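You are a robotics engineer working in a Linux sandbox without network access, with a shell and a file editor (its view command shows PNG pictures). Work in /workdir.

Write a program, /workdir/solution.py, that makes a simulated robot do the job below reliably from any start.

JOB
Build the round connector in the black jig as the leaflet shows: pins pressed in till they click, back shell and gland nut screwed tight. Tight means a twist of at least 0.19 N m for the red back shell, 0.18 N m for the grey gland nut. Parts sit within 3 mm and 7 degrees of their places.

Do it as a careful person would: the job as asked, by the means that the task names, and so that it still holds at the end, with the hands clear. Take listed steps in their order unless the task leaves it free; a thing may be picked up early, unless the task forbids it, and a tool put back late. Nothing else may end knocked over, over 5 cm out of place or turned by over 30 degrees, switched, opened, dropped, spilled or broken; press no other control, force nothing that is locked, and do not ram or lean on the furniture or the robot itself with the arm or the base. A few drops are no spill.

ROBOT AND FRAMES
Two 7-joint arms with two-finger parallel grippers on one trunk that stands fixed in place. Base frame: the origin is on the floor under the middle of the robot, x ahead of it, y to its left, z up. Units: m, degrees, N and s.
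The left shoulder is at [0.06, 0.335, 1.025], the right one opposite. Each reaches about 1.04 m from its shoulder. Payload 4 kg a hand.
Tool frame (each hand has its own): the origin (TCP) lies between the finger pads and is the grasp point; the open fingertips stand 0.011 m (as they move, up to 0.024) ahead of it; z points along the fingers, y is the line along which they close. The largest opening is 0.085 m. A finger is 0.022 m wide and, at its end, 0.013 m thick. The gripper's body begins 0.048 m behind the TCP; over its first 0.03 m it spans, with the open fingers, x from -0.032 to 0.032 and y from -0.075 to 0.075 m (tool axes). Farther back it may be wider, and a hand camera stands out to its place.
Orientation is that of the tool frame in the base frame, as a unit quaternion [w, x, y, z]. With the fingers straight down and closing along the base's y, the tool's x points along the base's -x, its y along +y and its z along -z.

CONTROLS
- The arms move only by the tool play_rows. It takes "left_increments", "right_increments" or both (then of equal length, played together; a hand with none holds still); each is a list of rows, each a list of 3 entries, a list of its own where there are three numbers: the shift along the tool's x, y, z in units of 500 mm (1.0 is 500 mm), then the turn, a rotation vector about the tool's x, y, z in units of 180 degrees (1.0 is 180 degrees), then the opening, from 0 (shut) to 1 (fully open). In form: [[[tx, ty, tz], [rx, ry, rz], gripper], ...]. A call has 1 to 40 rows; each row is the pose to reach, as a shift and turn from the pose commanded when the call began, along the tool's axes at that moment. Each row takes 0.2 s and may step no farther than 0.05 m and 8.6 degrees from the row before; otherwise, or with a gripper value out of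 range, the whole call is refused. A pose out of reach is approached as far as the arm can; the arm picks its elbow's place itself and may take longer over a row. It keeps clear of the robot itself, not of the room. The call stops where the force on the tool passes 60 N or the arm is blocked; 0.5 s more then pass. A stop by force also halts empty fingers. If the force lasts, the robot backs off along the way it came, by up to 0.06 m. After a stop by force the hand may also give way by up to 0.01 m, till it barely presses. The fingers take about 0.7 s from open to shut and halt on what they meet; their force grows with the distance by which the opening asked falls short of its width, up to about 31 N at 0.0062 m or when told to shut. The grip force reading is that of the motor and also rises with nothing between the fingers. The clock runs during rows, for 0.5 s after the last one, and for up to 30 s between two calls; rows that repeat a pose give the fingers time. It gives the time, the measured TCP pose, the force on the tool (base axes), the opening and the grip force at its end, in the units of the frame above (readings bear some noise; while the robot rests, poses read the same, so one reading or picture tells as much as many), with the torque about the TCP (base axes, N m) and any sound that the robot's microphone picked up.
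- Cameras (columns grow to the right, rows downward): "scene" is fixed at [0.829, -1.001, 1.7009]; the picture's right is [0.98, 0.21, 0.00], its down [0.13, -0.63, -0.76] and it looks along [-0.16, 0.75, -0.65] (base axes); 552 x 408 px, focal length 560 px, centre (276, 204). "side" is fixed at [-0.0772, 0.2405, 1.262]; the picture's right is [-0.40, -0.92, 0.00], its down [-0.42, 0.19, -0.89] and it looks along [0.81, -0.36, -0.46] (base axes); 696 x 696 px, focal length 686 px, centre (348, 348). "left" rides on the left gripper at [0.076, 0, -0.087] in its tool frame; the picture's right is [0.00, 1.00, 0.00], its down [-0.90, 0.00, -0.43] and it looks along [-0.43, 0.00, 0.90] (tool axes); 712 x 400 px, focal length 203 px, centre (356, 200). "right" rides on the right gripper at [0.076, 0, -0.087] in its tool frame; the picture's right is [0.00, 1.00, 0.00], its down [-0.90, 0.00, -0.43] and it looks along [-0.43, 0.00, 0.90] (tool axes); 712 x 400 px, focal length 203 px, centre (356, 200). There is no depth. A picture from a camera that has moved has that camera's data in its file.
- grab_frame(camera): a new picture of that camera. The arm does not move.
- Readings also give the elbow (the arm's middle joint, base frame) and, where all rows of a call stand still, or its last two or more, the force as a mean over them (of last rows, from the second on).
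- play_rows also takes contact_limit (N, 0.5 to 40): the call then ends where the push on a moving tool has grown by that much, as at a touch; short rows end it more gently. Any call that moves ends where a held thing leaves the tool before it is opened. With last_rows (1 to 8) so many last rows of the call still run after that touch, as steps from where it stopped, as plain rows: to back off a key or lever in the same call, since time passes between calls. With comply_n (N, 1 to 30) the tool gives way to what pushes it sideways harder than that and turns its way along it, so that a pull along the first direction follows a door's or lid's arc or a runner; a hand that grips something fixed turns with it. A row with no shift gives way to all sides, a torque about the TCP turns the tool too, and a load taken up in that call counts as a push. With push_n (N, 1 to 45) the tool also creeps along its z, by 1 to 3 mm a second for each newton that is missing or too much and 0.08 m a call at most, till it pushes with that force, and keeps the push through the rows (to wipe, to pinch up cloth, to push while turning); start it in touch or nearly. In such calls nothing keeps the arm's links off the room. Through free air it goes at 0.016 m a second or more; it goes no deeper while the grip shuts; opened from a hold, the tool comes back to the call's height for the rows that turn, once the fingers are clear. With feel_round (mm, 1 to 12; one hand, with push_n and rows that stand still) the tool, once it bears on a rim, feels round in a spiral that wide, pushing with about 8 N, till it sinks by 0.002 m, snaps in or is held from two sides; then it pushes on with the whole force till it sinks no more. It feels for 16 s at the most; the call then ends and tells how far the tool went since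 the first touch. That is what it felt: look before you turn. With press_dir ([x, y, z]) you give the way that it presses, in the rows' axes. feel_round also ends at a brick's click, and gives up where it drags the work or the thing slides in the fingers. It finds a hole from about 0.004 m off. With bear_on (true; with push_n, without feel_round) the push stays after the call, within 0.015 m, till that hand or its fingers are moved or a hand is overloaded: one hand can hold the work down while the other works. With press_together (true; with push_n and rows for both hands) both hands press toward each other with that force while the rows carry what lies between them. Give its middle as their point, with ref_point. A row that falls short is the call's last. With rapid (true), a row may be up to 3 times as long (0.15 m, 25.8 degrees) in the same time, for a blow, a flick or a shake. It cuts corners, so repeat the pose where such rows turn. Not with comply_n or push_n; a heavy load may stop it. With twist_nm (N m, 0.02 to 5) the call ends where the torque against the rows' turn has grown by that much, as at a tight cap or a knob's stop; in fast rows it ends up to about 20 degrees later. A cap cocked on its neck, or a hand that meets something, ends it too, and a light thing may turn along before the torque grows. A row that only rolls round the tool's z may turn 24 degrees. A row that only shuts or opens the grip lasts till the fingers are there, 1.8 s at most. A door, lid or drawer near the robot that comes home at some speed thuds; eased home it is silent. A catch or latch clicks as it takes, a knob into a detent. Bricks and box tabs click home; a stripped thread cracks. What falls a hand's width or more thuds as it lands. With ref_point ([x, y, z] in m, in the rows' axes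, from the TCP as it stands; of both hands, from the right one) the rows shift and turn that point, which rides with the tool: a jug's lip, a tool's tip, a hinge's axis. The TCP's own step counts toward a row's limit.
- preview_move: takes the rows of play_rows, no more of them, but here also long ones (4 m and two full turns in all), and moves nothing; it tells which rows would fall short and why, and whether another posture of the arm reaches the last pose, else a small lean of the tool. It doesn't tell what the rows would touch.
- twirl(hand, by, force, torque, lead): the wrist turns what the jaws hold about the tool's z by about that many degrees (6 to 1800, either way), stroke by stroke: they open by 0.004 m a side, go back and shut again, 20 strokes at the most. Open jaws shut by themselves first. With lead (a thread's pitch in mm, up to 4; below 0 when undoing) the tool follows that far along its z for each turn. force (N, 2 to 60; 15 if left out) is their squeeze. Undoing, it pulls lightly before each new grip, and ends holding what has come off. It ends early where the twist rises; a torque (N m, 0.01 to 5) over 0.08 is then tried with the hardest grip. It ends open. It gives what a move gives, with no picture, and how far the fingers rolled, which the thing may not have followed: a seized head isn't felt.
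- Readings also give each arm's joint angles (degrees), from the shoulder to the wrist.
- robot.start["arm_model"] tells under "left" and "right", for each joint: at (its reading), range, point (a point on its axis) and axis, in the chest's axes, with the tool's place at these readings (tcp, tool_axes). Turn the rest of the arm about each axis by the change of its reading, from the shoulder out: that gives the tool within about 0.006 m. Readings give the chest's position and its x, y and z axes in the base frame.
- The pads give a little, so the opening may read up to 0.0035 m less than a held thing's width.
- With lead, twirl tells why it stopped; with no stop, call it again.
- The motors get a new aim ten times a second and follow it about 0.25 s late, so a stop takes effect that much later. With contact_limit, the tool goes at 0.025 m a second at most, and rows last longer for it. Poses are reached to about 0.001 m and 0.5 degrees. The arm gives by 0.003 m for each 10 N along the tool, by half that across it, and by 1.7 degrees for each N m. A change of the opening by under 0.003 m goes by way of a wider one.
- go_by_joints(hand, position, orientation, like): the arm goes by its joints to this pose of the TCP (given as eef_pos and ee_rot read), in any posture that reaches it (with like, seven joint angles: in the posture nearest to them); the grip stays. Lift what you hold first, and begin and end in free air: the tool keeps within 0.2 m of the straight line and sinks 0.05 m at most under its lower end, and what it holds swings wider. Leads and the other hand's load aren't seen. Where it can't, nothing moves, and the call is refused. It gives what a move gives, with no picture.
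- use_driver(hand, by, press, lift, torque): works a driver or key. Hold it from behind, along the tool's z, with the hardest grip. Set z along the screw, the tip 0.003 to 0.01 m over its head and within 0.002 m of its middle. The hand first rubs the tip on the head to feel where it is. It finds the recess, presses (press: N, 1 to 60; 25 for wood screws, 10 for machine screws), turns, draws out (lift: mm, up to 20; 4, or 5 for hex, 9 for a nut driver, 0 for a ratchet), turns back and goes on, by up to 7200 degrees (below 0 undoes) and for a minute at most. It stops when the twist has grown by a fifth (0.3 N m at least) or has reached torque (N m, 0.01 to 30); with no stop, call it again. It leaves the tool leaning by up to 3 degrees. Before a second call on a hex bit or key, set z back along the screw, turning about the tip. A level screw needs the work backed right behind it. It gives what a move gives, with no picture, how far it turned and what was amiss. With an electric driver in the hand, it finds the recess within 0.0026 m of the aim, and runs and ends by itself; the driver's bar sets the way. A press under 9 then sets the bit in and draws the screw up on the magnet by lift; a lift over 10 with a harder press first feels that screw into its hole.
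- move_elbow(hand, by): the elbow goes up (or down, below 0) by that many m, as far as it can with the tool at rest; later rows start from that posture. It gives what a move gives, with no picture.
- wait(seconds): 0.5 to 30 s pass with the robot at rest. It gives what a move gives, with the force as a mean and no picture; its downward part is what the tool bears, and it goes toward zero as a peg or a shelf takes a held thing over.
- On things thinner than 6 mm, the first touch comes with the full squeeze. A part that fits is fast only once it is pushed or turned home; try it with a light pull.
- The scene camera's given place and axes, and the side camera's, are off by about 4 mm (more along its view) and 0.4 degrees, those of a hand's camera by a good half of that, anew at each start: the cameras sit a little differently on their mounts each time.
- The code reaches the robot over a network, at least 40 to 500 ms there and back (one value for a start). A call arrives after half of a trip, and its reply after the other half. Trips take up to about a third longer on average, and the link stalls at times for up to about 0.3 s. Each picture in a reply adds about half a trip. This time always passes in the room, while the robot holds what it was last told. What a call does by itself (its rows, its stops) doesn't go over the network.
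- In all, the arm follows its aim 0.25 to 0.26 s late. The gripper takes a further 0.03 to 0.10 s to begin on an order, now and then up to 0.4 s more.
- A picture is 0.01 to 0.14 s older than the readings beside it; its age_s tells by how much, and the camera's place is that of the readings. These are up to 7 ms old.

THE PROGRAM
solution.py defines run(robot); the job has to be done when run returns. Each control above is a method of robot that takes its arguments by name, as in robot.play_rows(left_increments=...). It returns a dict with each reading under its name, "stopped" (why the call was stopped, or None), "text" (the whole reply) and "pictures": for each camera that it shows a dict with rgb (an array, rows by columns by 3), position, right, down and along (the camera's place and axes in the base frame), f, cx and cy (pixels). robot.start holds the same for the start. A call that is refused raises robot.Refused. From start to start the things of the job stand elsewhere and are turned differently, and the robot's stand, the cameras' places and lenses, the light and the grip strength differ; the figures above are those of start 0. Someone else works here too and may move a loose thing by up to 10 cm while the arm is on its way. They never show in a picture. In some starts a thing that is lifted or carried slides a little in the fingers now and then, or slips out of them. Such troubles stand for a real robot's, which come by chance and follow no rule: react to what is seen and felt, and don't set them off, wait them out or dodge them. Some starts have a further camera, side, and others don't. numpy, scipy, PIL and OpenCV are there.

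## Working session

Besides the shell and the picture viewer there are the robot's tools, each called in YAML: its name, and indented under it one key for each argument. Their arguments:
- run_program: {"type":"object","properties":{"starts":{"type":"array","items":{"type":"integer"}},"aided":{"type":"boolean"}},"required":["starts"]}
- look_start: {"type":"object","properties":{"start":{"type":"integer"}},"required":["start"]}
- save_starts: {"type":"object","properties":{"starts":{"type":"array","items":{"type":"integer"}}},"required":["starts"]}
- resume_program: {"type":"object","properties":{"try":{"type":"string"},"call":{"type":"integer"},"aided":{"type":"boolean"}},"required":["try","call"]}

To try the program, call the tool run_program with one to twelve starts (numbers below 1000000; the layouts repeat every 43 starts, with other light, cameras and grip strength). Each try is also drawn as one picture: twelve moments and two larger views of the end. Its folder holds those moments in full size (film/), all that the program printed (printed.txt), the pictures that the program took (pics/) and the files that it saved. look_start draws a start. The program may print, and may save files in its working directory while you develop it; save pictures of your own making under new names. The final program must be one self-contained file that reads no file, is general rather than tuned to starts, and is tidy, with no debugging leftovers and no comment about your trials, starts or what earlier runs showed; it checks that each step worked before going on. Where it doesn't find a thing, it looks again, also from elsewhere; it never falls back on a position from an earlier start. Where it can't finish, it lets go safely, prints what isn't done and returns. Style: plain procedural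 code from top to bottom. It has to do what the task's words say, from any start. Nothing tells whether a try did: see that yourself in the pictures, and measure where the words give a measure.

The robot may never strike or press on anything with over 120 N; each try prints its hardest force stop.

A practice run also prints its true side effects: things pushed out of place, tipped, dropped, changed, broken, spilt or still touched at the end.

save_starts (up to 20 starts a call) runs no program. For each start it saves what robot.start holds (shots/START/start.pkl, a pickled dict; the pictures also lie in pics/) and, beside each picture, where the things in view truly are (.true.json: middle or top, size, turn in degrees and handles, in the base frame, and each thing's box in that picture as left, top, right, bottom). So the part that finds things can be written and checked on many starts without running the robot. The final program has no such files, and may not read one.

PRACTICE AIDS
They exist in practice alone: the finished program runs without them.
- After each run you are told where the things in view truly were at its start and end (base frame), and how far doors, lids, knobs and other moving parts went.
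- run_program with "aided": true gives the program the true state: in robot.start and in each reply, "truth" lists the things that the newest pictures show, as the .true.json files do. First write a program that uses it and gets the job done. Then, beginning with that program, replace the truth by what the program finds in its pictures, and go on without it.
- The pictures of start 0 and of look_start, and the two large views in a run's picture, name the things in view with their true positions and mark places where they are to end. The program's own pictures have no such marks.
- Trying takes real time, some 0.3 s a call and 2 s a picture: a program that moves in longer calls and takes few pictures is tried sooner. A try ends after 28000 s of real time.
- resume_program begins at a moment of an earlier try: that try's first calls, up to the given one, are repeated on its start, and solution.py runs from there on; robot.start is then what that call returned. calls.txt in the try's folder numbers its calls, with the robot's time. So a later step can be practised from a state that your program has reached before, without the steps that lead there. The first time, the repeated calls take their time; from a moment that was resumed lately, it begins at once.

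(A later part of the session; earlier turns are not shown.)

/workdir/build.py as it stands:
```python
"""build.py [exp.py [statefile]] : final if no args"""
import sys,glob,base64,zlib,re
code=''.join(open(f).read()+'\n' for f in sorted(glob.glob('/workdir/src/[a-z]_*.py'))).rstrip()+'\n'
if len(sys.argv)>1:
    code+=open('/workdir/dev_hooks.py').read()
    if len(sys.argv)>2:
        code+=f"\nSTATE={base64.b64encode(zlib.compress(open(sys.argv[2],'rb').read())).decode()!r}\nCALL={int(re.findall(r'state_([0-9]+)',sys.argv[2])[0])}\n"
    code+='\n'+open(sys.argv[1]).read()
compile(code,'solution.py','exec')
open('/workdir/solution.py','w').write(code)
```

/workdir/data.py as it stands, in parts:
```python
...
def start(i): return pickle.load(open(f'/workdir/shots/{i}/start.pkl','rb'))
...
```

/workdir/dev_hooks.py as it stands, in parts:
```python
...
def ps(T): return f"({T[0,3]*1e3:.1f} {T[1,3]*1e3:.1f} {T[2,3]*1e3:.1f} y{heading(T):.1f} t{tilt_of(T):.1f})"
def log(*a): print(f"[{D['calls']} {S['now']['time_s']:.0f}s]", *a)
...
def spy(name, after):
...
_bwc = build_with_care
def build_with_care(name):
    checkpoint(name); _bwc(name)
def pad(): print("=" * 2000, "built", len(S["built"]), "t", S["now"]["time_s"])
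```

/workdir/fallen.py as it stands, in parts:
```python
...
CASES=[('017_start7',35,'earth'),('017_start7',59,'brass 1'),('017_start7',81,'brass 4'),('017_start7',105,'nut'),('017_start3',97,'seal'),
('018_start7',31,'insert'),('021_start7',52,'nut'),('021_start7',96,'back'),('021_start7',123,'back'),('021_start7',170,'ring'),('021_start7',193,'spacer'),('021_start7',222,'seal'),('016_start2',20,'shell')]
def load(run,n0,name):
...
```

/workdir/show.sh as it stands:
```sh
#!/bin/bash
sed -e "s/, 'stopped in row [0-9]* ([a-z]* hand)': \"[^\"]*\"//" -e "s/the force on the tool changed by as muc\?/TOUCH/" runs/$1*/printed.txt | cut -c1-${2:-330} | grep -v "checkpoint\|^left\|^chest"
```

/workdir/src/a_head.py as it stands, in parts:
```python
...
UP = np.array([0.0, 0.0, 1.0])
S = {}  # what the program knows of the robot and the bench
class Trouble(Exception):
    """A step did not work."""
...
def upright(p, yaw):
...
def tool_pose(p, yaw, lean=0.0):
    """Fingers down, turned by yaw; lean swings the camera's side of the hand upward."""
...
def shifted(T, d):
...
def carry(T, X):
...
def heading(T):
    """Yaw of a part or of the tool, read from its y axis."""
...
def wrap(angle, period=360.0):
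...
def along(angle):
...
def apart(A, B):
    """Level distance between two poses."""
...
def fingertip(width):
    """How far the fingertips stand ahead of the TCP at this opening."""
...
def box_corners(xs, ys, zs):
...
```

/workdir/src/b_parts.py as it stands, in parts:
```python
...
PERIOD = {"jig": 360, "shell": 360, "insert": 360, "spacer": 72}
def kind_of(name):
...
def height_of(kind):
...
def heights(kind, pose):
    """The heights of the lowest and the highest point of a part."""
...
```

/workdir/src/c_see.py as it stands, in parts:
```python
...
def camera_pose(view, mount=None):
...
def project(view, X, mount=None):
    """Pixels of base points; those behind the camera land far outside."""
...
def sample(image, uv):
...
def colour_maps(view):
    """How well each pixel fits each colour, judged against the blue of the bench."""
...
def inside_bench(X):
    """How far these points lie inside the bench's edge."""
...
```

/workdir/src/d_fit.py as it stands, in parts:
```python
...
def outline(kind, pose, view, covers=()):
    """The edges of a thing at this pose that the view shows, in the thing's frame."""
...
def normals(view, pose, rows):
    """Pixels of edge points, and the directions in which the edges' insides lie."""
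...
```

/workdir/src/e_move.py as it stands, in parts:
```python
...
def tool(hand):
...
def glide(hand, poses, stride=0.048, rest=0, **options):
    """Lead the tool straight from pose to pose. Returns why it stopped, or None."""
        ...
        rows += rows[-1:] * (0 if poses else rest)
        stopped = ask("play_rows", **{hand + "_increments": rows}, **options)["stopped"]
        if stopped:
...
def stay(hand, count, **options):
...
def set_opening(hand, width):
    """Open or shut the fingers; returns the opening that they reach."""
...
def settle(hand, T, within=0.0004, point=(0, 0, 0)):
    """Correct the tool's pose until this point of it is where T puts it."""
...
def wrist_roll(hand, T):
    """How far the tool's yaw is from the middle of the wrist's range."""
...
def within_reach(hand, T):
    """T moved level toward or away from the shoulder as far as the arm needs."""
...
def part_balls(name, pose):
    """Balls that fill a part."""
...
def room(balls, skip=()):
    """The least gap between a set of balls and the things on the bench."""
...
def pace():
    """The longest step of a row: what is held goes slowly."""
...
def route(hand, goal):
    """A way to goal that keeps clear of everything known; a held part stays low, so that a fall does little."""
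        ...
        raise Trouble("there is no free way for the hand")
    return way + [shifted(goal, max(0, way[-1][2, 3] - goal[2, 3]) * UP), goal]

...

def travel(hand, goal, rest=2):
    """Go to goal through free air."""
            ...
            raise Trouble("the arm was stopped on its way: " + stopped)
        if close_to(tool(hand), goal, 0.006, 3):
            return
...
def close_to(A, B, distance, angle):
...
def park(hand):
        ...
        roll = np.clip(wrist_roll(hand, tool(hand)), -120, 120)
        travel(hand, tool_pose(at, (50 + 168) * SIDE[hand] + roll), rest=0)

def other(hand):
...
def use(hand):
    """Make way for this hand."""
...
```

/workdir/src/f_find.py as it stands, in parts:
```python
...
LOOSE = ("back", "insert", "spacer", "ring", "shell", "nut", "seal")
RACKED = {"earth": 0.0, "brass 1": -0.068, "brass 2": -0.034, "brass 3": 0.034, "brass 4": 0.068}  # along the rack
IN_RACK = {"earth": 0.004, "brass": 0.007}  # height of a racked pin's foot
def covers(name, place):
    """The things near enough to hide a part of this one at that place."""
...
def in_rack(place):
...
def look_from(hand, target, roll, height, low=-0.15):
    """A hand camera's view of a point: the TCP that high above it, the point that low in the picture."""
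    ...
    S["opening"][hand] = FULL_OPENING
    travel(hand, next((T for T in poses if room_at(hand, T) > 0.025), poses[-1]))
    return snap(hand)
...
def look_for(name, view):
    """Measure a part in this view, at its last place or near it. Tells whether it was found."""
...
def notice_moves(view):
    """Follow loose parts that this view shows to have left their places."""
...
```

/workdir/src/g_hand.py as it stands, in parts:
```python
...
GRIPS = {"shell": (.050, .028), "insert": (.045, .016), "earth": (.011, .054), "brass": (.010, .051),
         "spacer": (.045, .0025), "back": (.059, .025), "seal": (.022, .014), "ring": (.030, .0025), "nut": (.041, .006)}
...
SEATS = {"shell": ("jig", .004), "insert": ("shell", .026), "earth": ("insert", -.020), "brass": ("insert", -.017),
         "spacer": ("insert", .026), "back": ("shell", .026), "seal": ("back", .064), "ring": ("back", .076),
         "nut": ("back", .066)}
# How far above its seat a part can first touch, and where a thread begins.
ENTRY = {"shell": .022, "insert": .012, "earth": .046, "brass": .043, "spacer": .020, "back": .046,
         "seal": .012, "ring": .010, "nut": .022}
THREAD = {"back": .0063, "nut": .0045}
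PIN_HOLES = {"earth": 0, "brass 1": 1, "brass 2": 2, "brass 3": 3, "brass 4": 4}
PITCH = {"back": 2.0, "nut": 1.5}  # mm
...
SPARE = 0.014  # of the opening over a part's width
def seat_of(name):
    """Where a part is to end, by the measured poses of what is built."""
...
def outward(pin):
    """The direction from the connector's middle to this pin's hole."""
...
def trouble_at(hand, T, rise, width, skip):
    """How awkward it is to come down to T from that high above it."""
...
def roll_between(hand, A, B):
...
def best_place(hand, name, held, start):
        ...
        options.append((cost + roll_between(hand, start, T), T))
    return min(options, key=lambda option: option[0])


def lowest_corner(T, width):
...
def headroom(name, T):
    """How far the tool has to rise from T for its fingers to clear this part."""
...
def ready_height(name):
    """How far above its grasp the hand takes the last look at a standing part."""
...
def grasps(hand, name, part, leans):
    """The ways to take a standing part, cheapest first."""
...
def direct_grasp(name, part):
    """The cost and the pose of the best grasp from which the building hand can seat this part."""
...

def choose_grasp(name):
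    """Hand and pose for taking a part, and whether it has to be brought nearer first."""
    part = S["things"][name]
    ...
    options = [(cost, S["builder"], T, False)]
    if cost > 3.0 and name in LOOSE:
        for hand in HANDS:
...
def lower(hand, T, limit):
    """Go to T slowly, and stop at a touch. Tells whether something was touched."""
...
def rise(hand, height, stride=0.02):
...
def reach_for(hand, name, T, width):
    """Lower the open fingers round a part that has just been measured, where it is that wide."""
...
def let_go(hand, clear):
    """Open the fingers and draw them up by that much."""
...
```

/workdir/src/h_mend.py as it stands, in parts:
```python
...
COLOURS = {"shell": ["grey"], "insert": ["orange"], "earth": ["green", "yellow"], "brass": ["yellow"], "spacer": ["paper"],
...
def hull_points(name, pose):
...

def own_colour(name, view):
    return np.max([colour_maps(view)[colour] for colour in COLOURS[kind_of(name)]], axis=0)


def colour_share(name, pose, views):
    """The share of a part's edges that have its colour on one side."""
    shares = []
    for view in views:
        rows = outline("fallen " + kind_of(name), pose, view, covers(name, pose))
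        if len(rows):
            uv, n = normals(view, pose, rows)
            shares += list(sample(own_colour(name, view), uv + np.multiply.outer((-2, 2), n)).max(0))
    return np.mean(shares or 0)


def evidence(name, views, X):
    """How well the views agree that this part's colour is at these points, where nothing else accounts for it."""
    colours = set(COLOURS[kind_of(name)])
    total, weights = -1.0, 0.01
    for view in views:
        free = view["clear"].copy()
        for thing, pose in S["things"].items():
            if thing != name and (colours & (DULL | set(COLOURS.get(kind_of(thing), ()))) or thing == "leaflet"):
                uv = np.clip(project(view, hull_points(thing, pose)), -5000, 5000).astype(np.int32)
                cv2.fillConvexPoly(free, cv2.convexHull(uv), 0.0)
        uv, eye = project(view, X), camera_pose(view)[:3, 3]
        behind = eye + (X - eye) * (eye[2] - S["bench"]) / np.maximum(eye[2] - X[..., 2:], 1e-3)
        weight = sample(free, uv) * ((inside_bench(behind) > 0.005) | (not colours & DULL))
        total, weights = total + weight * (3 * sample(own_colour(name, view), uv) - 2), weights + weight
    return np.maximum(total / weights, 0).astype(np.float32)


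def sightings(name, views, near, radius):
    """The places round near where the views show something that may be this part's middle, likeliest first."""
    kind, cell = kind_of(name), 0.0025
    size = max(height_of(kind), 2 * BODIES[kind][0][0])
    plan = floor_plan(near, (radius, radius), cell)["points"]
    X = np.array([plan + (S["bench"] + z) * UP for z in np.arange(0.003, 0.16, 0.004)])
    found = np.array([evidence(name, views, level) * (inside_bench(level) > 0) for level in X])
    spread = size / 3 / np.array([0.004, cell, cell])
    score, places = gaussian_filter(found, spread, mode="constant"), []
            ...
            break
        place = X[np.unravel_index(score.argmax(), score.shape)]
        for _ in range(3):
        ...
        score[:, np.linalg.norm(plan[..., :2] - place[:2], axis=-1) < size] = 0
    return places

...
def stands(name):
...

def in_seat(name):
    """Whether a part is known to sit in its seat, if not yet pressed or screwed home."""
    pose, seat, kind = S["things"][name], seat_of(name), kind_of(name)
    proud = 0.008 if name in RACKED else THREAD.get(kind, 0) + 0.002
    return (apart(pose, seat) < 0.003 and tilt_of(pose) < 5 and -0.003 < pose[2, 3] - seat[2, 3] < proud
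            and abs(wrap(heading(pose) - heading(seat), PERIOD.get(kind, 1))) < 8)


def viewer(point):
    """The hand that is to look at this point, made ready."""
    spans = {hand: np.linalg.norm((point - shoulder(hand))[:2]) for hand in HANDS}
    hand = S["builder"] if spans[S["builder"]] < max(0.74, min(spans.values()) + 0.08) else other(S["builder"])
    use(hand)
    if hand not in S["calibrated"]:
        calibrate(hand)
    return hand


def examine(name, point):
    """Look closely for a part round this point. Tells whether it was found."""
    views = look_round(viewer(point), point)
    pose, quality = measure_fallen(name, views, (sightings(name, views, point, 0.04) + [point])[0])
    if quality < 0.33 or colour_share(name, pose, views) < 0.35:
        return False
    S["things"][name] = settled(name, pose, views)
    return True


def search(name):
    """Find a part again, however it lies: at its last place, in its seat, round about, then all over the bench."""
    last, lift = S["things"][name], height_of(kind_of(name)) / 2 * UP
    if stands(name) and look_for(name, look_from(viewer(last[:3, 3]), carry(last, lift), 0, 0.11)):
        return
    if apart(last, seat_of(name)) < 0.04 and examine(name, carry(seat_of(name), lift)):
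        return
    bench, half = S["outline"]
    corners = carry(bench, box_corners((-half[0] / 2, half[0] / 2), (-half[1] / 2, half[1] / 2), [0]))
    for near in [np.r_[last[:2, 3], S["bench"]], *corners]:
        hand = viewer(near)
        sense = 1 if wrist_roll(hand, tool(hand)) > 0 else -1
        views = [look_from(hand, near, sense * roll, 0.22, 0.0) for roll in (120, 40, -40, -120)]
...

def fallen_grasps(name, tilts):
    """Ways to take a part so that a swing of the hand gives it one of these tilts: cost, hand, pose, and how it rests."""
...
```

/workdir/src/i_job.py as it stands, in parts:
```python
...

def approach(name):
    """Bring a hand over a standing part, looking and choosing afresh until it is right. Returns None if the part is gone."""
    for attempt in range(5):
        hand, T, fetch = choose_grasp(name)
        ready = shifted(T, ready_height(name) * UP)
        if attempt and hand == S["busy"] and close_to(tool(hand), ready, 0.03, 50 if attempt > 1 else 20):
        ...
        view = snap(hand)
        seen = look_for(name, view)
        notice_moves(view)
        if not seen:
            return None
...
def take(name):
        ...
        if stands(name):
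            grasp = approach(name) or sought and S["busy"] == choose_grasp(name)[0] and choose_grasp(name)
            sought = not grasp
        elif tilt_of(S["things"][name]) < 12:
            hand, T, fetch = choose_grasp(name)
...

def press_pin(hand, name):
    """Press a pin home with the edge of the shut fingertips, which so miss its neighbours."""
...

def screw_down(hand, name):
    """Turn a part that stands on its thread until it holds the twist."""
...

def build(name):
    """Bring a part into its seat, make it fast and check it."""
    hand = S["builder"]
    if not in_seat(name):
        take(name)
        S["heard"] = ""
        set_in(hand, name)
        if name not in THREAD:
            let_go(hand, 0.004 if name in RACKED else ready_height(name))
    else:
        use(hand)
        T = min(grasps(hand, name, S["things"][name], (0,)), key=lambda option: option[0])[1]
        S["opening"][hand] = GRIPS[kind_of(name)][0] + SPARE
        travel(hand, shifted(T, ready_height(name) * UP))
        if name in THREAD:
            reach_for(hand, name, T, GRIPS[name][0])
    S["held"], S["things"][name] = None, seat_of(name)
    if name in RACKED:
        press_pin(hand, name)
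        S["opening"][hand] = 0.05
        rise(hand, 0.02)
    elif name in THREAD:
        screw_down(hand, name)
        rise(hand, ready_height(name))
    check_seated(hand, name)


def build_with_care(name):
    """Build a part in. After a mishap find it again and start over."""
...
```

```bash
cd /workdir; for r in 3 5 6 8; do echo "-- $r"; ./show.sh 022_start$r 400 | grep -B3 "set_in" | grep "set_in\|push\|TOUCH" | sed -e "s/play_rows//; s/{'stopped': //; s/'push': //; s/^\[[0-9]* [0-9]*s\]//; s/ w 0.*//; s/'//g" | awk '{printf "%s", $0; if ($1=="set_in") printf "\n"}' | grep "push" | cut -c1-330; ./show.sh 022_start$r 150 | grep "Trying\|FOUND\|UNWOUND\|set_down"; ./show.sh 022_start$r | grep seated | awk '{for(i=1;i<=NF;i++) if($i=="q") printf "%s %s, ", $4, $(i+1)} END{print ""}'; done
```

```text
-- 3
  TOUCH z811.7} [0.2, 1.1, -0.7]  {"{push_n: 8} z811.3"} [-4.2, 1.6, 7.1]  stopped in row 6 (right hand): it sank and bears again, or is held from two sides; the commanded pose is now the measured one, the right tool went since the first touch: [-0.0009, 0.0003, -0.0185], "{push_n: 10, feel_round: 4} z792.8"} [-0.2, -0.4, 0.9] s
  TOUCH z826.0} [0.2, -0.4, 1.3]  {"{push_n: 8} z825.8"} [-1.4, 0.0, 7.5]  stopped in row 6 (right hand): it sank and bears again, or is held from two sides; the commanded pose is now the measured one, the right tool went since the first touch: [-0.0008, -0.0017, -0.0054], "{push_n: 10, feel_round: 4} z820.3"} [0.2, 0.0, -0.1] s
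  TOUCH z883.0} [-1.0, 0.1, -0.6]  {"{push_n: 8} z871.7"} [-2.7, -0.3, 12.1] set_in seal [ 0.37 -0.27 -0.11]
Trying again: the arm was stopped on its way: stopped in row 12 (right hand): the held thing left the tool; the commanded pose is now the measured one
[72 162s] FOUND insert (357.0 -185.3 739.8 y-33.2 t0.0) ERR [ 0.   0.2 -0.2] tilt 0 dyaw -0.2
Trying again: no steady sight of the seal
[307 657s] FOUND seal (297.7 -247.3 739.8 y-0.0 t0.0) ERR [-0.3 -0.3 -0.2] tilt 0 dyaw -0.0
[326 698s] set_down seal (535.0 -125.0 739.8 y20.0 t0.0) lean 0
shell 0.65, insert 0.83, earth 0.62, brass 0.61, brass 0.66, brass 0.75, brass 0.67, spacer 0.72, back 0.78, seal 0.61, ring 0.8, nut 0.86, 
-- 5
  TOUCH z881.2} [-0.8, 0.5, 0.6]  {"{push_n: 8} z875.3"} [-0.3, -0.9, 3.6] set_in ring [-0.1   0.18  3.82]
Trying again: the arm was stopped on its way: stopped in row 10 (right hand): the held thing left the tool; the commanded pose is now the measured one
[66 171s] FOUND insert (570.0 76.2 739.8 y-110.1 t0.0) ERR [ 0.7 -0.4 -0.2] tilt 0 dyaw 0.9
Trying again: the brass 1 slipped out of the fingers
[141 346s] FOUND brass 1 (544.5 -57.7 806.5 y-164.6 t148.9) ERR [ 64.9 -91.3   1.5] tilt 0 dyaw 0.0
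Trying again: the fingers met something beside the brass 1
[179 490s] FOUND brass 1 (463.5 29.4 746.9 y-90.0 t0.7) ERR [-0.4 -0.   0.4] tilt 0 dyaw 0.0
[322 763s] FOUND spacer (843.5 -129.7 739.8 y24.5 t0.0) ERR [-0.5 -0.7 -0.2] tilt 0 dyaw -0.5
[336 796s] set_down spacer (541.3 93.7 739.8 y60.0 t0.0) lean 20
Trying again: the arm was stopped on its way: stopped in row 16 (right hand): the held thing left the tool; the commanded pose is now the measured one
[375 895s] FOUND spacer (638.1 28.3 739.8 y41.5 t0.0) ERR [ 0.1  0.3 -0.2] tilt 0 dyaw 0.5
[463 1185s] set_down ring (666.3 -206.3 739.8 y-0.0 t0.0) lean 10
Trying again: the arm was stopped on its way: stopped in row 9 (right hand): the held thing left the tool; the commanded pose is now the measured one
[517 1292s] UNWOUND [  8.  29. -30.  66.  14.  88. -10.]
shell 0.82, insert 0.87, earth 0.58, brass 0.59, brass 0.61, brass 0.57, brass 0.62, spacer 0.82, back 0.79, seal 0.81, ring 0.52, 
-- 6
  TOUCH z817.4} [-0.4, -0.2, -0.6]  {"{push_n: 8} z807.1"} [-2.7, -2.8, 7.5] set_in insert [0.56 0.4  0.11]
  TOUCH z883.8} [0.3, -0.9, 1.3]  {"{push_n: 8} z883.7"} [-2.3, -1.9, 8.0]  stopped in row 6 (right hand): it sank and bears again, or is held from two sides; the commanded pose is now the measured one, the right tool went since the first touch: [-0.0029, -0.0036, -0.0117], "{push_n: 10, feel_round: 4} z872.0"} [0.6, 1.1, 0.0] s
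  TOUCH z881.9} [0.4, 0.2, 0.1]  {"{push_n: 8} z881.8"} [-0.9, -1.1, 7.3]  stopped in row 6 (right hand): it sank and bears again, or is held from two sides; the commanded pose is now the measured one, the right tool went since the first touch: [-0.0021, -0.0029, -0.0096], "{push_n: 10, feel_round: 4} z872.4"} [0.1, 0.4, 0.9] se
  TOUCH z875.1} [-0.1, 0.1, 1.4]  {"{push_n: 8} z874.1"} [-1.1, -0.9, 7.7] set_in nut [ 2.   -0.35  9.28]
[248 440s] set_down back (638.8 -58.8 739.8 y-0.0 t0.0) lean 20
[290 606s] set_down seal (638.8 -58.8 739.8 y0.0 t0.0) lean 20
[332 682s] set_down ring (638.8 -58.8 739.8 y-20.0 t0.0) lean 20
shell 0.81, insert 0.88, earth 0.61, brass 0.35, brass 0.63, brass 0.66, brass 0.56, spacer 0.82, back 0.83, seal 0.75, ring 0.7, nut 0.92, 
-- 8
  TOUCH z882.0} [0.5, 0.4, -0.5]  {"{push_n: 8} z873.3"} [0.5, 0.0, 6.3] set_in ring [0.28 0.5  0.14]
  TOUCH z873.1} [-0.9, -0.8, -0.2]  {"{push_n: 8} z868.7"} [-1.9, -0.5, 7.6] set_in nut [-0.12  0.35  4.13]
[33 102s] set_down shell (387.5 -72.5 739.8 y40.0 t0.0) lean 0
[241 465s] set_down spacer (362.5 -97.5 739.8 y80.0 t0.0) lean 10
shell 0.83, insert 0.86, earth 0.64, brass 0.44, brass 0.59, brass 0.76, brass 0.72, spacer 0.81, back 0.75, seal 0.77, ring 0.8, nut 0.96, 
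```

```bash
cd /workdir; ./show.sh 022_start6 170 | sed -n '/seated spacer/,$p' | grep -v "choose\|picked\|===\|look_for\|twirl" | sed -n '8,52p'; ./show.sh 022_start3 150 | sed -n '/seated back/,/FOUND seal/p' | grep -v "MISHAP\|ERR" | head -20;  ./show.sh 022_start5 170 | sed -n '/seated earth/,/FOUND brass 1 .463/p' | grep -v "MISHAP" | head -30
```

```text
[259 455s] held back q 0.74 [ 0.62  0.2  44.23] axis [-0.51 -0.25] w 0.0581
[259 455s]        ERR [-0.2 -0.9  0.7] tilt 0 dyaw 0.0
[261 462s] held back q 0.73 [ 0.67  0.16 44.16] axis [-0.51 -0.2 ] w 0.0581
[261 462s]        ERR [ 0.1 -0.1  0.6] tilt 1 dyaw 0.0
[267 471s] play_rows {'stopped': 'TOUCH z820.5'} [-0.8, -0.2, 0.4] w 0.0581
[267 471s] set_in back [0.45 0.89 6.57]
[272 574s] seated back q 0.83 off [0.68 0.38 0.11] ERR [ 0.   0.1 -0.1] tilt 0 dyaw 0.0
[274 580s]        ERR [-0.7 -0.5 -0.2] tilt 0 dyaw -0.0
[285 594s] held seal q 0.71 [-10.09   0.23  40.4 ] axis [19.66  0.03] w 0.0218
[285 594s]        ERR [-0.1 -0.5 -0.8] tilt 1 dyaw 0.0
[288 604s] play_rows {'stopped': 'TOUCH z781.0'} [-0.4, -1.0, 0.2] w 0.0218
[290 606s] set_down seal (638.8 -58.8 739.8 y0.0 t0.0) lean 20
[292 609s]        ERR [ 0.1 -0.6 -0.2] tilt 0 dyaw 0.0
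[302 622s] held seal q 0.9 [-0.63  0.06 37.88] axis [ 0.2  -0.11] w 0.022
[302 622s]        ERR [-0.3 -0.6  0.1] tilt 0 dyaw 0.0
[304 628s] held seal q 0.69 [-0.78  0.07 37.87] axis [ 0.06 -0.11] w 0.022
[304 628s]        ERR [-0.5 -0.1 -0.6] tilt 0 dyaw -0.0
[310 636s] play_rows {'stopped': 'TOUCH z883.8'} [0.3, -0.9, 1.3] w 0.022
[311 638s] play_rows {'push': "{'push_n': 8} z883.7"} [-2.3, -1.9, 8.0] w 0.022
[312 646s] play_rows {'stopped': 'stopped in row 6 (right hand): it sank and bears again, or is held from two sides; the commanded pose is now the measured one', 'the rig
[312 646s] set_in seal [-1.1  -1.7   0.36]
[315 649s] seated seal q 0.75 off [-0.77 -1.    0.29] ERR [-0.6  0.   0.1] tilt 0 dyaw 0.0
[317 654s]        ERR [-0.7 -0.6 -0.2] tilt 0 dyaw 0.0
[327 667s] held ring q 0.64 [-4.55  0.09 28.74] axis [19.7  -0.42] w 0.0298
[327 667s]        ERR [-0.6 -0.3 -0.2] tilt 0 dyaw 0.0
[330 679s] play_rows {'stopped': 'TOUCH z768.4'} [-0.1, -0.5, 1.0] w 0.0298
[332 682s] set_down ring (638.8 -58.8 739.8 y-20.0 t0.0) lean 20
[334 685s]        ERR [-0.2  0.7 -0.2] tilt 0 dyaw -0.0
[342 695s] held ring q 0.78 [-0.99  0.05 26.12] axis [ 0.7  -0.33] w 0.0295
[342 695s]        ERR [-0.3 -0.3 -0.6] tilt 0 dyaw 0.0
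[344 702s] held ring q 0.79 [-1.03  0.   26.15] axis [ 0.79 -0.33] w 0.0295
[344 702s]        ERR [-0.9 -0.5 -0.3] tilt 0 dyaw -0.0
[350 710s] play_rows {'stopped': 'TOUCH z881.9'} [0.4, 0.2, 0.1] w 0.0295
[351 712s] play_rows {'push': "{'push_n': 8} z881.8"} [-0.9, -1.1, 7.3] w 0.0295
[352 720s] play_rows {'stopped': 'stopped in row 6 (right hand): it sank and bears again, or is held from two sides; the commanded pose is now the measured one', 'the rig
[352 720s] set_in ring [-0.78 -2.05  0.48]
[355 722s] seated ring q 0.7 off [-0.81 -1.82  0.19] ERR [-0.6  0.2 -0. ] tilt 0 dyaw 0.0
[357 727s]        ERR [-0.8 -0.3  0. ] tilt 0 dyaw 0.0
[369 743s] held nut q 0.86 [-0.47 -0.01 29.18] axis [-0.15  0.22] w 0.0406
[369 743s]        ERR [-0.6 -0.5 -0.5] tilt 0 dyaw 0.0
[371 750s] held nut q 0.87 [-0.4   0.02 29.06] axis [-0.02  0.23] w 0.0406
[371 750s]        ERR [-0.9 -0.3 -0.6] tilt 0 dyaw -0.0
[377 758s] play_rows {'stopped': 'TOUCH z875.1'} [-0.1, 0.1, 1.4] w 0.0406
[378 760s] play_rows {'push': "{'push_n': 8} z874.1"} [-1.1, -0.9, 7.7] w 0.0406
[378 760s] set_in nut [ 2.   -0.35  9.28]
[290 602s] choose seal right (300.0 -250.0 777.9 y150.0 t180.0) False
[292 606s] look_for seal True (297.3 -246.8 739.8 y-0.0 t0.0) q 0.9
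[292 606s] choose seal left (297.3 -246.8 777.9 y-0.0 t180.0) True
[295 618s] look_for seal True (297.5 -245.8 739.8 y-0.0 t0.0) q 0.58
[295 618s] choose seal right (297.5 -245.8 777.9 y150.0 t180.0) False
[298 629s] look_for seal True (297.3 -247.1 739.8 y-0.0 t0.0) q 0.92
[298 629s] choose seal left (297.3 -247.1 777.9 y-0.0 t180.0) True
[301 641s] look_for seal True (297.7 -245.5 739.8 y-0.0 t0.0) q 0.57
[301 641s] choose seal right (297.7 -245.5 777.9 y150.0 t180.0) False
[304 652s] look_for seal True (297.4 -246.9 739.8 y-0.0 t0.0) q 0.9
Trying again: no steady sight of the seal
[307 657s] look_for seal True (297.7 -247.3 739.8 y-0.0 t0.0) q 0.91
[111 276s] seated earth q 0.58 off [-0.   -0.13  0.07] ERR [-0.1 -0.2 -0.2] tilt 0 dyaw -0.0
[111 276s] choose brass 1 right (462.5 26.7 822.2 y-75.0 t180.0) False
[113 281s] look_for brass 1 True (463.3 28.2 746.8 y130.0 t0.0) q 0.87
[113 281s]        ERR [ 0.3 -0.8  0.3] tilt 0 dyaw -0.0
[113 281s] choose brass 1 right (463.3 28.2 822.2 y-60.0 t180.0) False
[122 297s] picked brass 1 [ 1.1  -0.18 75.83] axis [-0.55  0.19]
Trying again: the brass 1 slipped out of the fingers
[141 346s] fallen brass 1 (544.5 -57.7 806.5 y-164.6 t148.9) q 0.39 colour 0.39 ERR [ 64.9 -91.3   1.5] tilt 0 dyaw 0.0
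[141 346s] FOUND brass 1 (544.5 -57.7 806.5 y-164.6 t148.9) ERR [ 64.9 -91.3   1.5] tilt 0 dyaw 0.0
[141 346s] pick_fallen brass 1 False []
[146 376s] play_rows {'stopped': 'TOUCH z792.6'} [-0.7, -0.4, 0.2] w 0.0235
Trying again: the fingers met something beside the brass 1
[155 399s] fallen brass 1 (572.2 -50.9 767.4 y135.8 t115.3) q 0.33 colour 0.00 ERR [ 87.4 -60.5 -24. ] tilt 0 dyaw 0.0
[171 453s] fallen brass 1 (505.1 -62.2 761.3 y-41.0 t104.5) q 0.38 colour 0.04 ERR [  64.2 -111.1  -24.6] tilt 0 dyaw 0.0
[179 490s] fallen brass 1 (463.5 29.4 746.9 y-90.0 t0.7) q 0.86 colour 0.91 ERR [-0.4 -0.   0.4] tilt 0 dyaw 0.0
[179 490s] FOUND brass 1 (463.5 29.4 746.9 y-90.0 t0.7) ERR [-0.4 -0.   0.4] tilt 0 dyaw 0.0
```

```bash
cd /workdir; cat > ed.py <<'E'
def sub(p,a,b,n=1):
    p='/workdir/src/'+p if '/' not in p else p
    s=open(p).read(); assert a in s,(p,a); open(p,'w').write(s.replace(a,b) if n==0 else s.replace(a,b,n))
def cut(p,a,b,new):
    p='/workdir/src/'+p if '/' not in p else p
    s=open(p).read(); i=s.index(a); j=s.index(b,i) if b else len(s); open(p,'w').write(s[:i]+new+s[j:])
E
python - <<'E'
from ed import *
p='e_move.py'
sub(p,'''    return way + [shifted(goal, max(0, way[-1][2, 3] - goal[2, 3]) * UP), goal]''','''    return way + [within_reach(hand, shifted(goal, z * UP)) for z in np.arange(way[-1][2, 3] - goal[2, 3], 0, -pace())] + [goal]''')
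sub(p,'def travel(hand, goal, rest=2):','def travel(hand, goal, rest=2, within=0.006):')
sub(p,'close_to(tool(hand), goal, 0.006, 3)','close_to(tool(hand), goal, within, 500 * within)')
sub(p,'+ roll), rest=0)','+ roll), rest=0, within=0.05)')
p='f_find.py'
sub(p,'> 0.025), poses[-1]))','> 0.025), poses[-1]), within=0.05)')
p='g_hand.py'
sub(p,'''"ring": ("back", .076),
         "nut": ("back", .066)}''','''"ring": ("seal", .012),
         "nut": ("ring", -.010)}''')
sub(p,'''def choose_grasp(name):
    """Hand and pose for taking a part, and whether it has to be brought nearer first."""''','''def choose_grasp(name, at_work=None):
    """Hand and pose for taking a part, and whether it has to be brought nearer first. A hand at work keeps it if it can."""''')
sub(p,'''min(options, key=lambda option: option[0])
    if cost == np.inf:''','''min(options, key=lambda option: option[0] - 3 * (option[1] == at_work))
    if cost == np.inf:''')
sub(p,'if cost > 3.0 and name in LOOSE:','if (cost > 3.0 or at_work == other(S["builder"])) and name in LOOSE:')

p='h_mend.py'
cut(p,'def own_colour(','def sightings(','''def own_colour(name, view):
    return np.max([colour_maps(view)[colour] for colour in COLOURS[kind_of(name)]], axis=0)


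def lookalikes(name):
    """Hulls of the other things that have this part's colour, the dot on the jig among them."""
    colours = set(COLOURS[kind_of(name)])
    hulls = [hull_points(thing, pose) for thing, pose in S["things"].items()
             if thing != name and (thing == "leaflet" or colours & set(COLOURS.get(kind_of(thing), ())))]
    return hulls + [carry(S["things"]["jig"], box_corners((-0.042, -0.028), (-0.042, -0.028), [0.031]))] * ("yellow" in colours)


def outside(view, hulls):
    """The pixels that show neither the hand nor any of these hulls."""
    free = view["clear"].copy()
    for points in hulls:
        cv2.fillConvexPoly(free, cv2.convexHull(np.clip(project(view, points), -5000, 5000).astype(np.int32)), 0.0)
    return free


def colour_share(name, pose, views):
    """The share of a part's edges that have its colour on one side, where no lookalike is."""
    shown, count = 0.0, 0.0
    for view in views:
        rows = outline("fallen " + kind_of(name), pose, view, covers(name, pose))
        if len(rows):
            uv, n = normals(view, pose, rows)
            free = sample(outside(view, lookalikes(name)), uv)
            shown += free @ sample(own_colour(name, view), uv + np.multiply.outer((-2, 2), n)).max(0)
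            count += max(free.sum(), 0.5 * len(rows))
    return shown / max(count, 1)


def evidence(name, views, X):
    """How well the views agree that this part's colour is at these points, where nothing else accounts for it."""
    dull = COLOURS[kind_of(name)][0] in DULL
    hulls = [hull_points(thing, pose) for thing, pose in S["things"].items() if thing != name] if dull else lookalikes(name)
    total, weights = -1.0, 0.01
    for view in views:
        uv, eye = project(view, X), camera_pose(view)[:3, 3]
        behind = eye + (X - eye) * (eye[2] - S["bench"]) / np.maximum(eye[2] - X[..., 2:], 1e-3)
        weight = sample(outside(view, hulls), uv) * ((inside_bench(behind) > 0.005) | (not dull))
        total, weights = total + weight * (3 * sample(own_colour(name, view), uv) - 2), weights + weight
    return np.maximum(total / weights, 0).astype(np.float32)


''')
sub(p,'''    X = np.array([plan + (S["bench"] + z) * UP for z in np.arange(0.003, 0.16, 0.004)])
    found = np.array([evidence(name, views, level) * (inside_bench(level) > 0) for level in X])
''','''    X = np.array([plan + (S["bench"] + z) * UP for z in np.arange(0.003, 0.16, 0.004)])
    found = evidence(name, views, X.reshape(-1, *plan.shape[1:])).reshape(X.shape[:-1]) * (inside_bench(plan) > 0)
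''')
cut(p,'def in_seat(','def viewer(','''def in_seat(name):
    """Whether a part is known to sit in its seat, if not yet pressed or screwed home."""
    kind, pose, seat = kind_of(name), S["things"][name], seat_of(name)
    top = height_of(kind) * UP
    miss = carry(pose, top) - carry(seat, top)
    proud = ENTRY[kind] - 0.004 if kind in PRESSED else THREAD.get(kind, 0) + 0.002
    return (np.hypot(*miss[:2]) < 0.005 and tilt_of(pose) < 15 and -0.004 < miss[2] < proud
            and abs(wrap(heading(pose) - heading(seat), PERIOD.get(kind, 1))) < 8)


def touch_top(hand, name, height):
    """Let the shut fingertips down on a part's seat from that height; on a pin their edge, which so misses its neighbours.

    Returns the tool's pose for a part that is home.
    """
    top = carry(seat_of(name), (height_of(kind_of(name)) + fingertip(0)) * UP)
    if name in RACKED:
        poses = [tool_pose(top + 0.0075 * along(outward(name)), outward(name) + yaw) for yaw in (-15, 0, 15, 165, 180, 195)]
    else:
        poses = [tool_pose(top, heading(tool(hand)) + yaw) for yaw in range(0, 360, 30)]
    T = min(poses, key=lambda T: trouble_at(hand, T, height, 0, S["built"] + [name, "jig"]) + roll_between(hand, T, tool(hand)))
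    S["opening"][hand] = 0.0
    travel(hand, shifted(T, height * UP), rest=1)
    settle(hand, shifted(T, height * UP), 0.0008)
    lower(hand, shifted(T, -0.005 * UP), 3)
    return T


def feel_for(pin):
    """Whether a pin has fallen into its hole."""
    hand = S["builder"]
    use(hand)
    proud = -touch_top(hand, pin, 0.055)[2, 3] + tool(hand)[2, 3]
    rise(hand, 0.06 - proud)
    if -0.003 < proud < 0.008:
        S["things"][pin] = seat_of(pin)
    return -0.003 < proud < 0.008


''')
cut(p,'''    if quality < 0.33 or''','def fallen_grasps(','''    borne = heights(kind_of(name), pose)[0] < S["bench"] + 0.0045 or -0.02 < room(part_balls(name, pose), [name]) < 0.003
    if quality < 0.33 or colour_share(name, pose, views) < 0.45 or not (borne or apart(pose, seat_of(name)) < 0.01):
        return False
    S["things"][name] = settled(name, pose, views)
    return True


def search(name):
    """Find a part again, however it lies: at its last place, in its seat, round about, then all over the bench."""
    last, lift = S["things"][name], height_of(kind_of(name)) / 2 * UP
    if name in RACKED and in_rack(last):
        S["things"][name] = upright(np.r_[last[:2, 3], S["bench"] + IN_RACK[kind_of(name)]], 0)
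    if stands(name) and look_for(name, look_from(viewer(last[:3, 3]), carry(S["things"][name], lift), 0, 0.11)):
        return
    if apart(last, seat_of(name)) < 0.04 and (name in RACKED and feel_for(name) or examine(name, carry(seat_of(name), lift))):
        return
    bench, half = S["outline"]
    corners = carry(bench, box_corners((-half[0] / 2, half[0] / 2), (-half[1] / 2, half[1] / 2), [0]))
    for near in [np.r_[last[:2, 3], S["bench"]], *corners]:
        hand = viewer(near)
        sense = 1 if wrist_roll(hand, tool(hand)) > 0 else -1
        views = [look_from(hand, near, sense * roll, 0.22, 0.0) for roll in (120, 40, -40, -120)]
        if any(examine(name, point) for point in sightings(name, views, near, 0.28)):
            return
    raise Trouble("the %s is nowhere to be seen" % name)


''')
sub('g_hand.py','''PIN_HOLES =''','''PRESSED = ("insert", "earth", "brass", "seal", "ring")
PIN_HOLES =''')
p='i_job.py'
sub(p,'''    for attempt in range(5):
        hand, T, fetch = choose_grasp(name)
''','''    hand = None
    for attempt in range(5):
        hand, T, fetch = choose_grasp(name, hand)
''')
sub(p,'''            grasp = approach(name) or sought and S["busy"] == choose_grasp(name)[0] and choose_grasp(name)
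            sought = not grasp
''','''            grasp = approach(name, sought)
            sought = not grasp
''')
sub(p,'def approach(name):','def approach(name, sought):')
sub(p,'''        seen = look_for(name, view)
        notice_moves(view)
        if not seen:''','''        seen = look_for(name, view)
        notice_moves(view)
        if not (seen or sought):''')
cut(p,'def press_pin(','def screw_down(','''def press_home(hand, name):
    """Press a part down with the fingertips until it is at its height; a pin is to click."""
    for force in (8, 16, 25):
        T = touch_top(hand, name, 0.018)
        stay(hand, 5, push_n=force)
        proud = tool(hand)[2, 3] - T[2, 3]
        rise(hand, 0.018 - proud)
        if abs(proud) < 0.002 and (name not in RACKED or "snap" in S["heard"] or force == 25):
            return
        if proud < -0.003:
            break
    raise Trouble("the %s does not press home" % name)


''')
cut(p,'def build(name):','def build_with_care(','''def build(name):
    """Bring a part into its seat, make it fast and check it."""
    hand, kind = S["builder"], kind_of(name)
    if not in_seat(name):
        take(name)
        S["heard"] = ""
        set_in(hand, name)
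        if name not in THREAD:
            let_go(hand, height_of(kind) + (tool(hand) @ S["held"]["pose"])[2, 3] - lowest_corner(tool(hand), 0) + 0.004)
    else:
        use(hand)
        T = grasps(hand, name, S["things"][name], (0,))[0][1]
        S["opening"][hand] = GRIPS[kind][0] + SPARE
        travel(hand, shifted(T, ready_height(name) * UP))
        if name in THREAD:
            reach_for(hand, name, T, GRIPS[kind][0])
    S["held"], S["things"][name] = None, seat_of(name)
    if kind in PRESSED:
        press_home(hand, name)
    if name in THREAD:
        screw_down(hand, name)
    if name not in RACKED:
        S["opening"][hand] = max(GRIPS[kind][0] + SPARE, 0.05)
        rise(hand, headroom(name, tool(hand)) + 0.025)
        check_seated(hand, name)


''')
E
cat >> dev_hooks.py <<'E'
spy("touch_top", lambda r, hand, name, h: log("touch", name, "proud %.1f" % ((tool(hand)[2, 3] - r[2, 3]) * 1000)))
E
python t2.py 2>&1 | grep -v NEG; grep -n "def sample" -A6 src/c_see.py | head -8; python - <<'E'
from fallen import *
for i in (0,10):
    c=CASES[i]; views,t,ns=load(*c); t0=time.time(); print(sightings(c[2],views,np.array(t['centre']),0.28),t['centre'],time.time()-t0)
E
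```

```text
shell POS 0.78/0.99 0.77/0.98 0.80/0.99 0.81/0.98 
insert POS 0.82/0.91 0.84/0.95 0.85/0.93 
earth POS 0.57/0.86 
brass POS 0.60/0.64 0.70/0.60 0.30/0.08 0.56/0.16 
spacer POS 0.81/0.88 
back POS 0.78/1.00 
seal POS 0.67/1.00 
ring POS 0.81/1.00 
nut POS 
32:def sample(image, uv):
33-    uv = np.clip(uv, -9, 2000).astype(np.float32)
34-    flat = uv.reshape(-1, 1, 2) if uv.ndim != 3 else uv
35-    out = cv2.remap(image, flat[..., 0], flat[..., 1], cv2.INTER_LINEAR)
36-    return out.reshape(uv.shape[:-1] + image.shape[2:])
37-
38-
[array([0.56, 0.08, 0.75])] [0.558, 0.077, 0.745] 3.6835501194000244
[array([0.47, 0.26, 0.78]), array([0.47, 0.26, 0.78]), array([0.47, 0.26, 0.78])] [0.475, 0.259, 0.763] 4.0728607177734375
```

```bash
cd /workdir; python - <<'E'
from ed import *
cut('h_mend.py','''        place = X[np.unravel''','    return places','''        place = peak = X[np.unravel_index(score.argmax(), score.shape)]
        for _ in range(3):
            weight = found * (np.linalg.norm(X - place, axis=-1) < 0.7 * size)
            place = np.tensordot(weight, X, 3) / (weight.sum() + 1e-9)
        if all(np.linalg.norm(place - known) > size / 2 for known in places):
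            places.append(place)
        score[:, np.linalg.norm(plan[..., :2] - peak[:2], axis=-1) < size] = 0
''')
sub('i_job.py','''        T = grasps(hand, name, S["things"][name], (0,))[0][1]
''','''        T = direct_grasp(name, S["things"][name])[1]
        if T is None:
            raise Trouble("the %s is out of reach" % name)
''')
E
cat > chaos.py <<'E'
import random
_travel = travel
DROP = {}
def travel(hand, goal, **k):
    h = S["held"]
    if h and DROP.pop(h["name"], 0):
        way = route(hand, goal); n = RNG.randint(1, len(way))
        glide(hand, way[:n], stride=pace() + 0.004)
        log("FORCED DROP", h["name"], n, len(way), ps(tool(hand) @ h["pose"]))
        S["opening"][hand] = h["width"] + 0.012; stay(hand, 3); glide(hand, [shifted(tool(hand), 0.02 * UP)]); set_opening(hand, 0)
        raise Trouble("forced drop")
    _travel(hand, goal, **k)
_run = run
def run(robot):
    global RNG
    RNG = random.Random(str(robot.start["left_eef_pos"]))
    for name in RNG.sample(list(RACKED), 3) + RNG.sample(LOOSE, 3): DROP[name] = 1
    try: _run(robot)
    except Exception: traceback.print_exc(file=__import__('sys').stdout)
    pad()
E
python build.py chaos.py
```

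```text
(no output)
```

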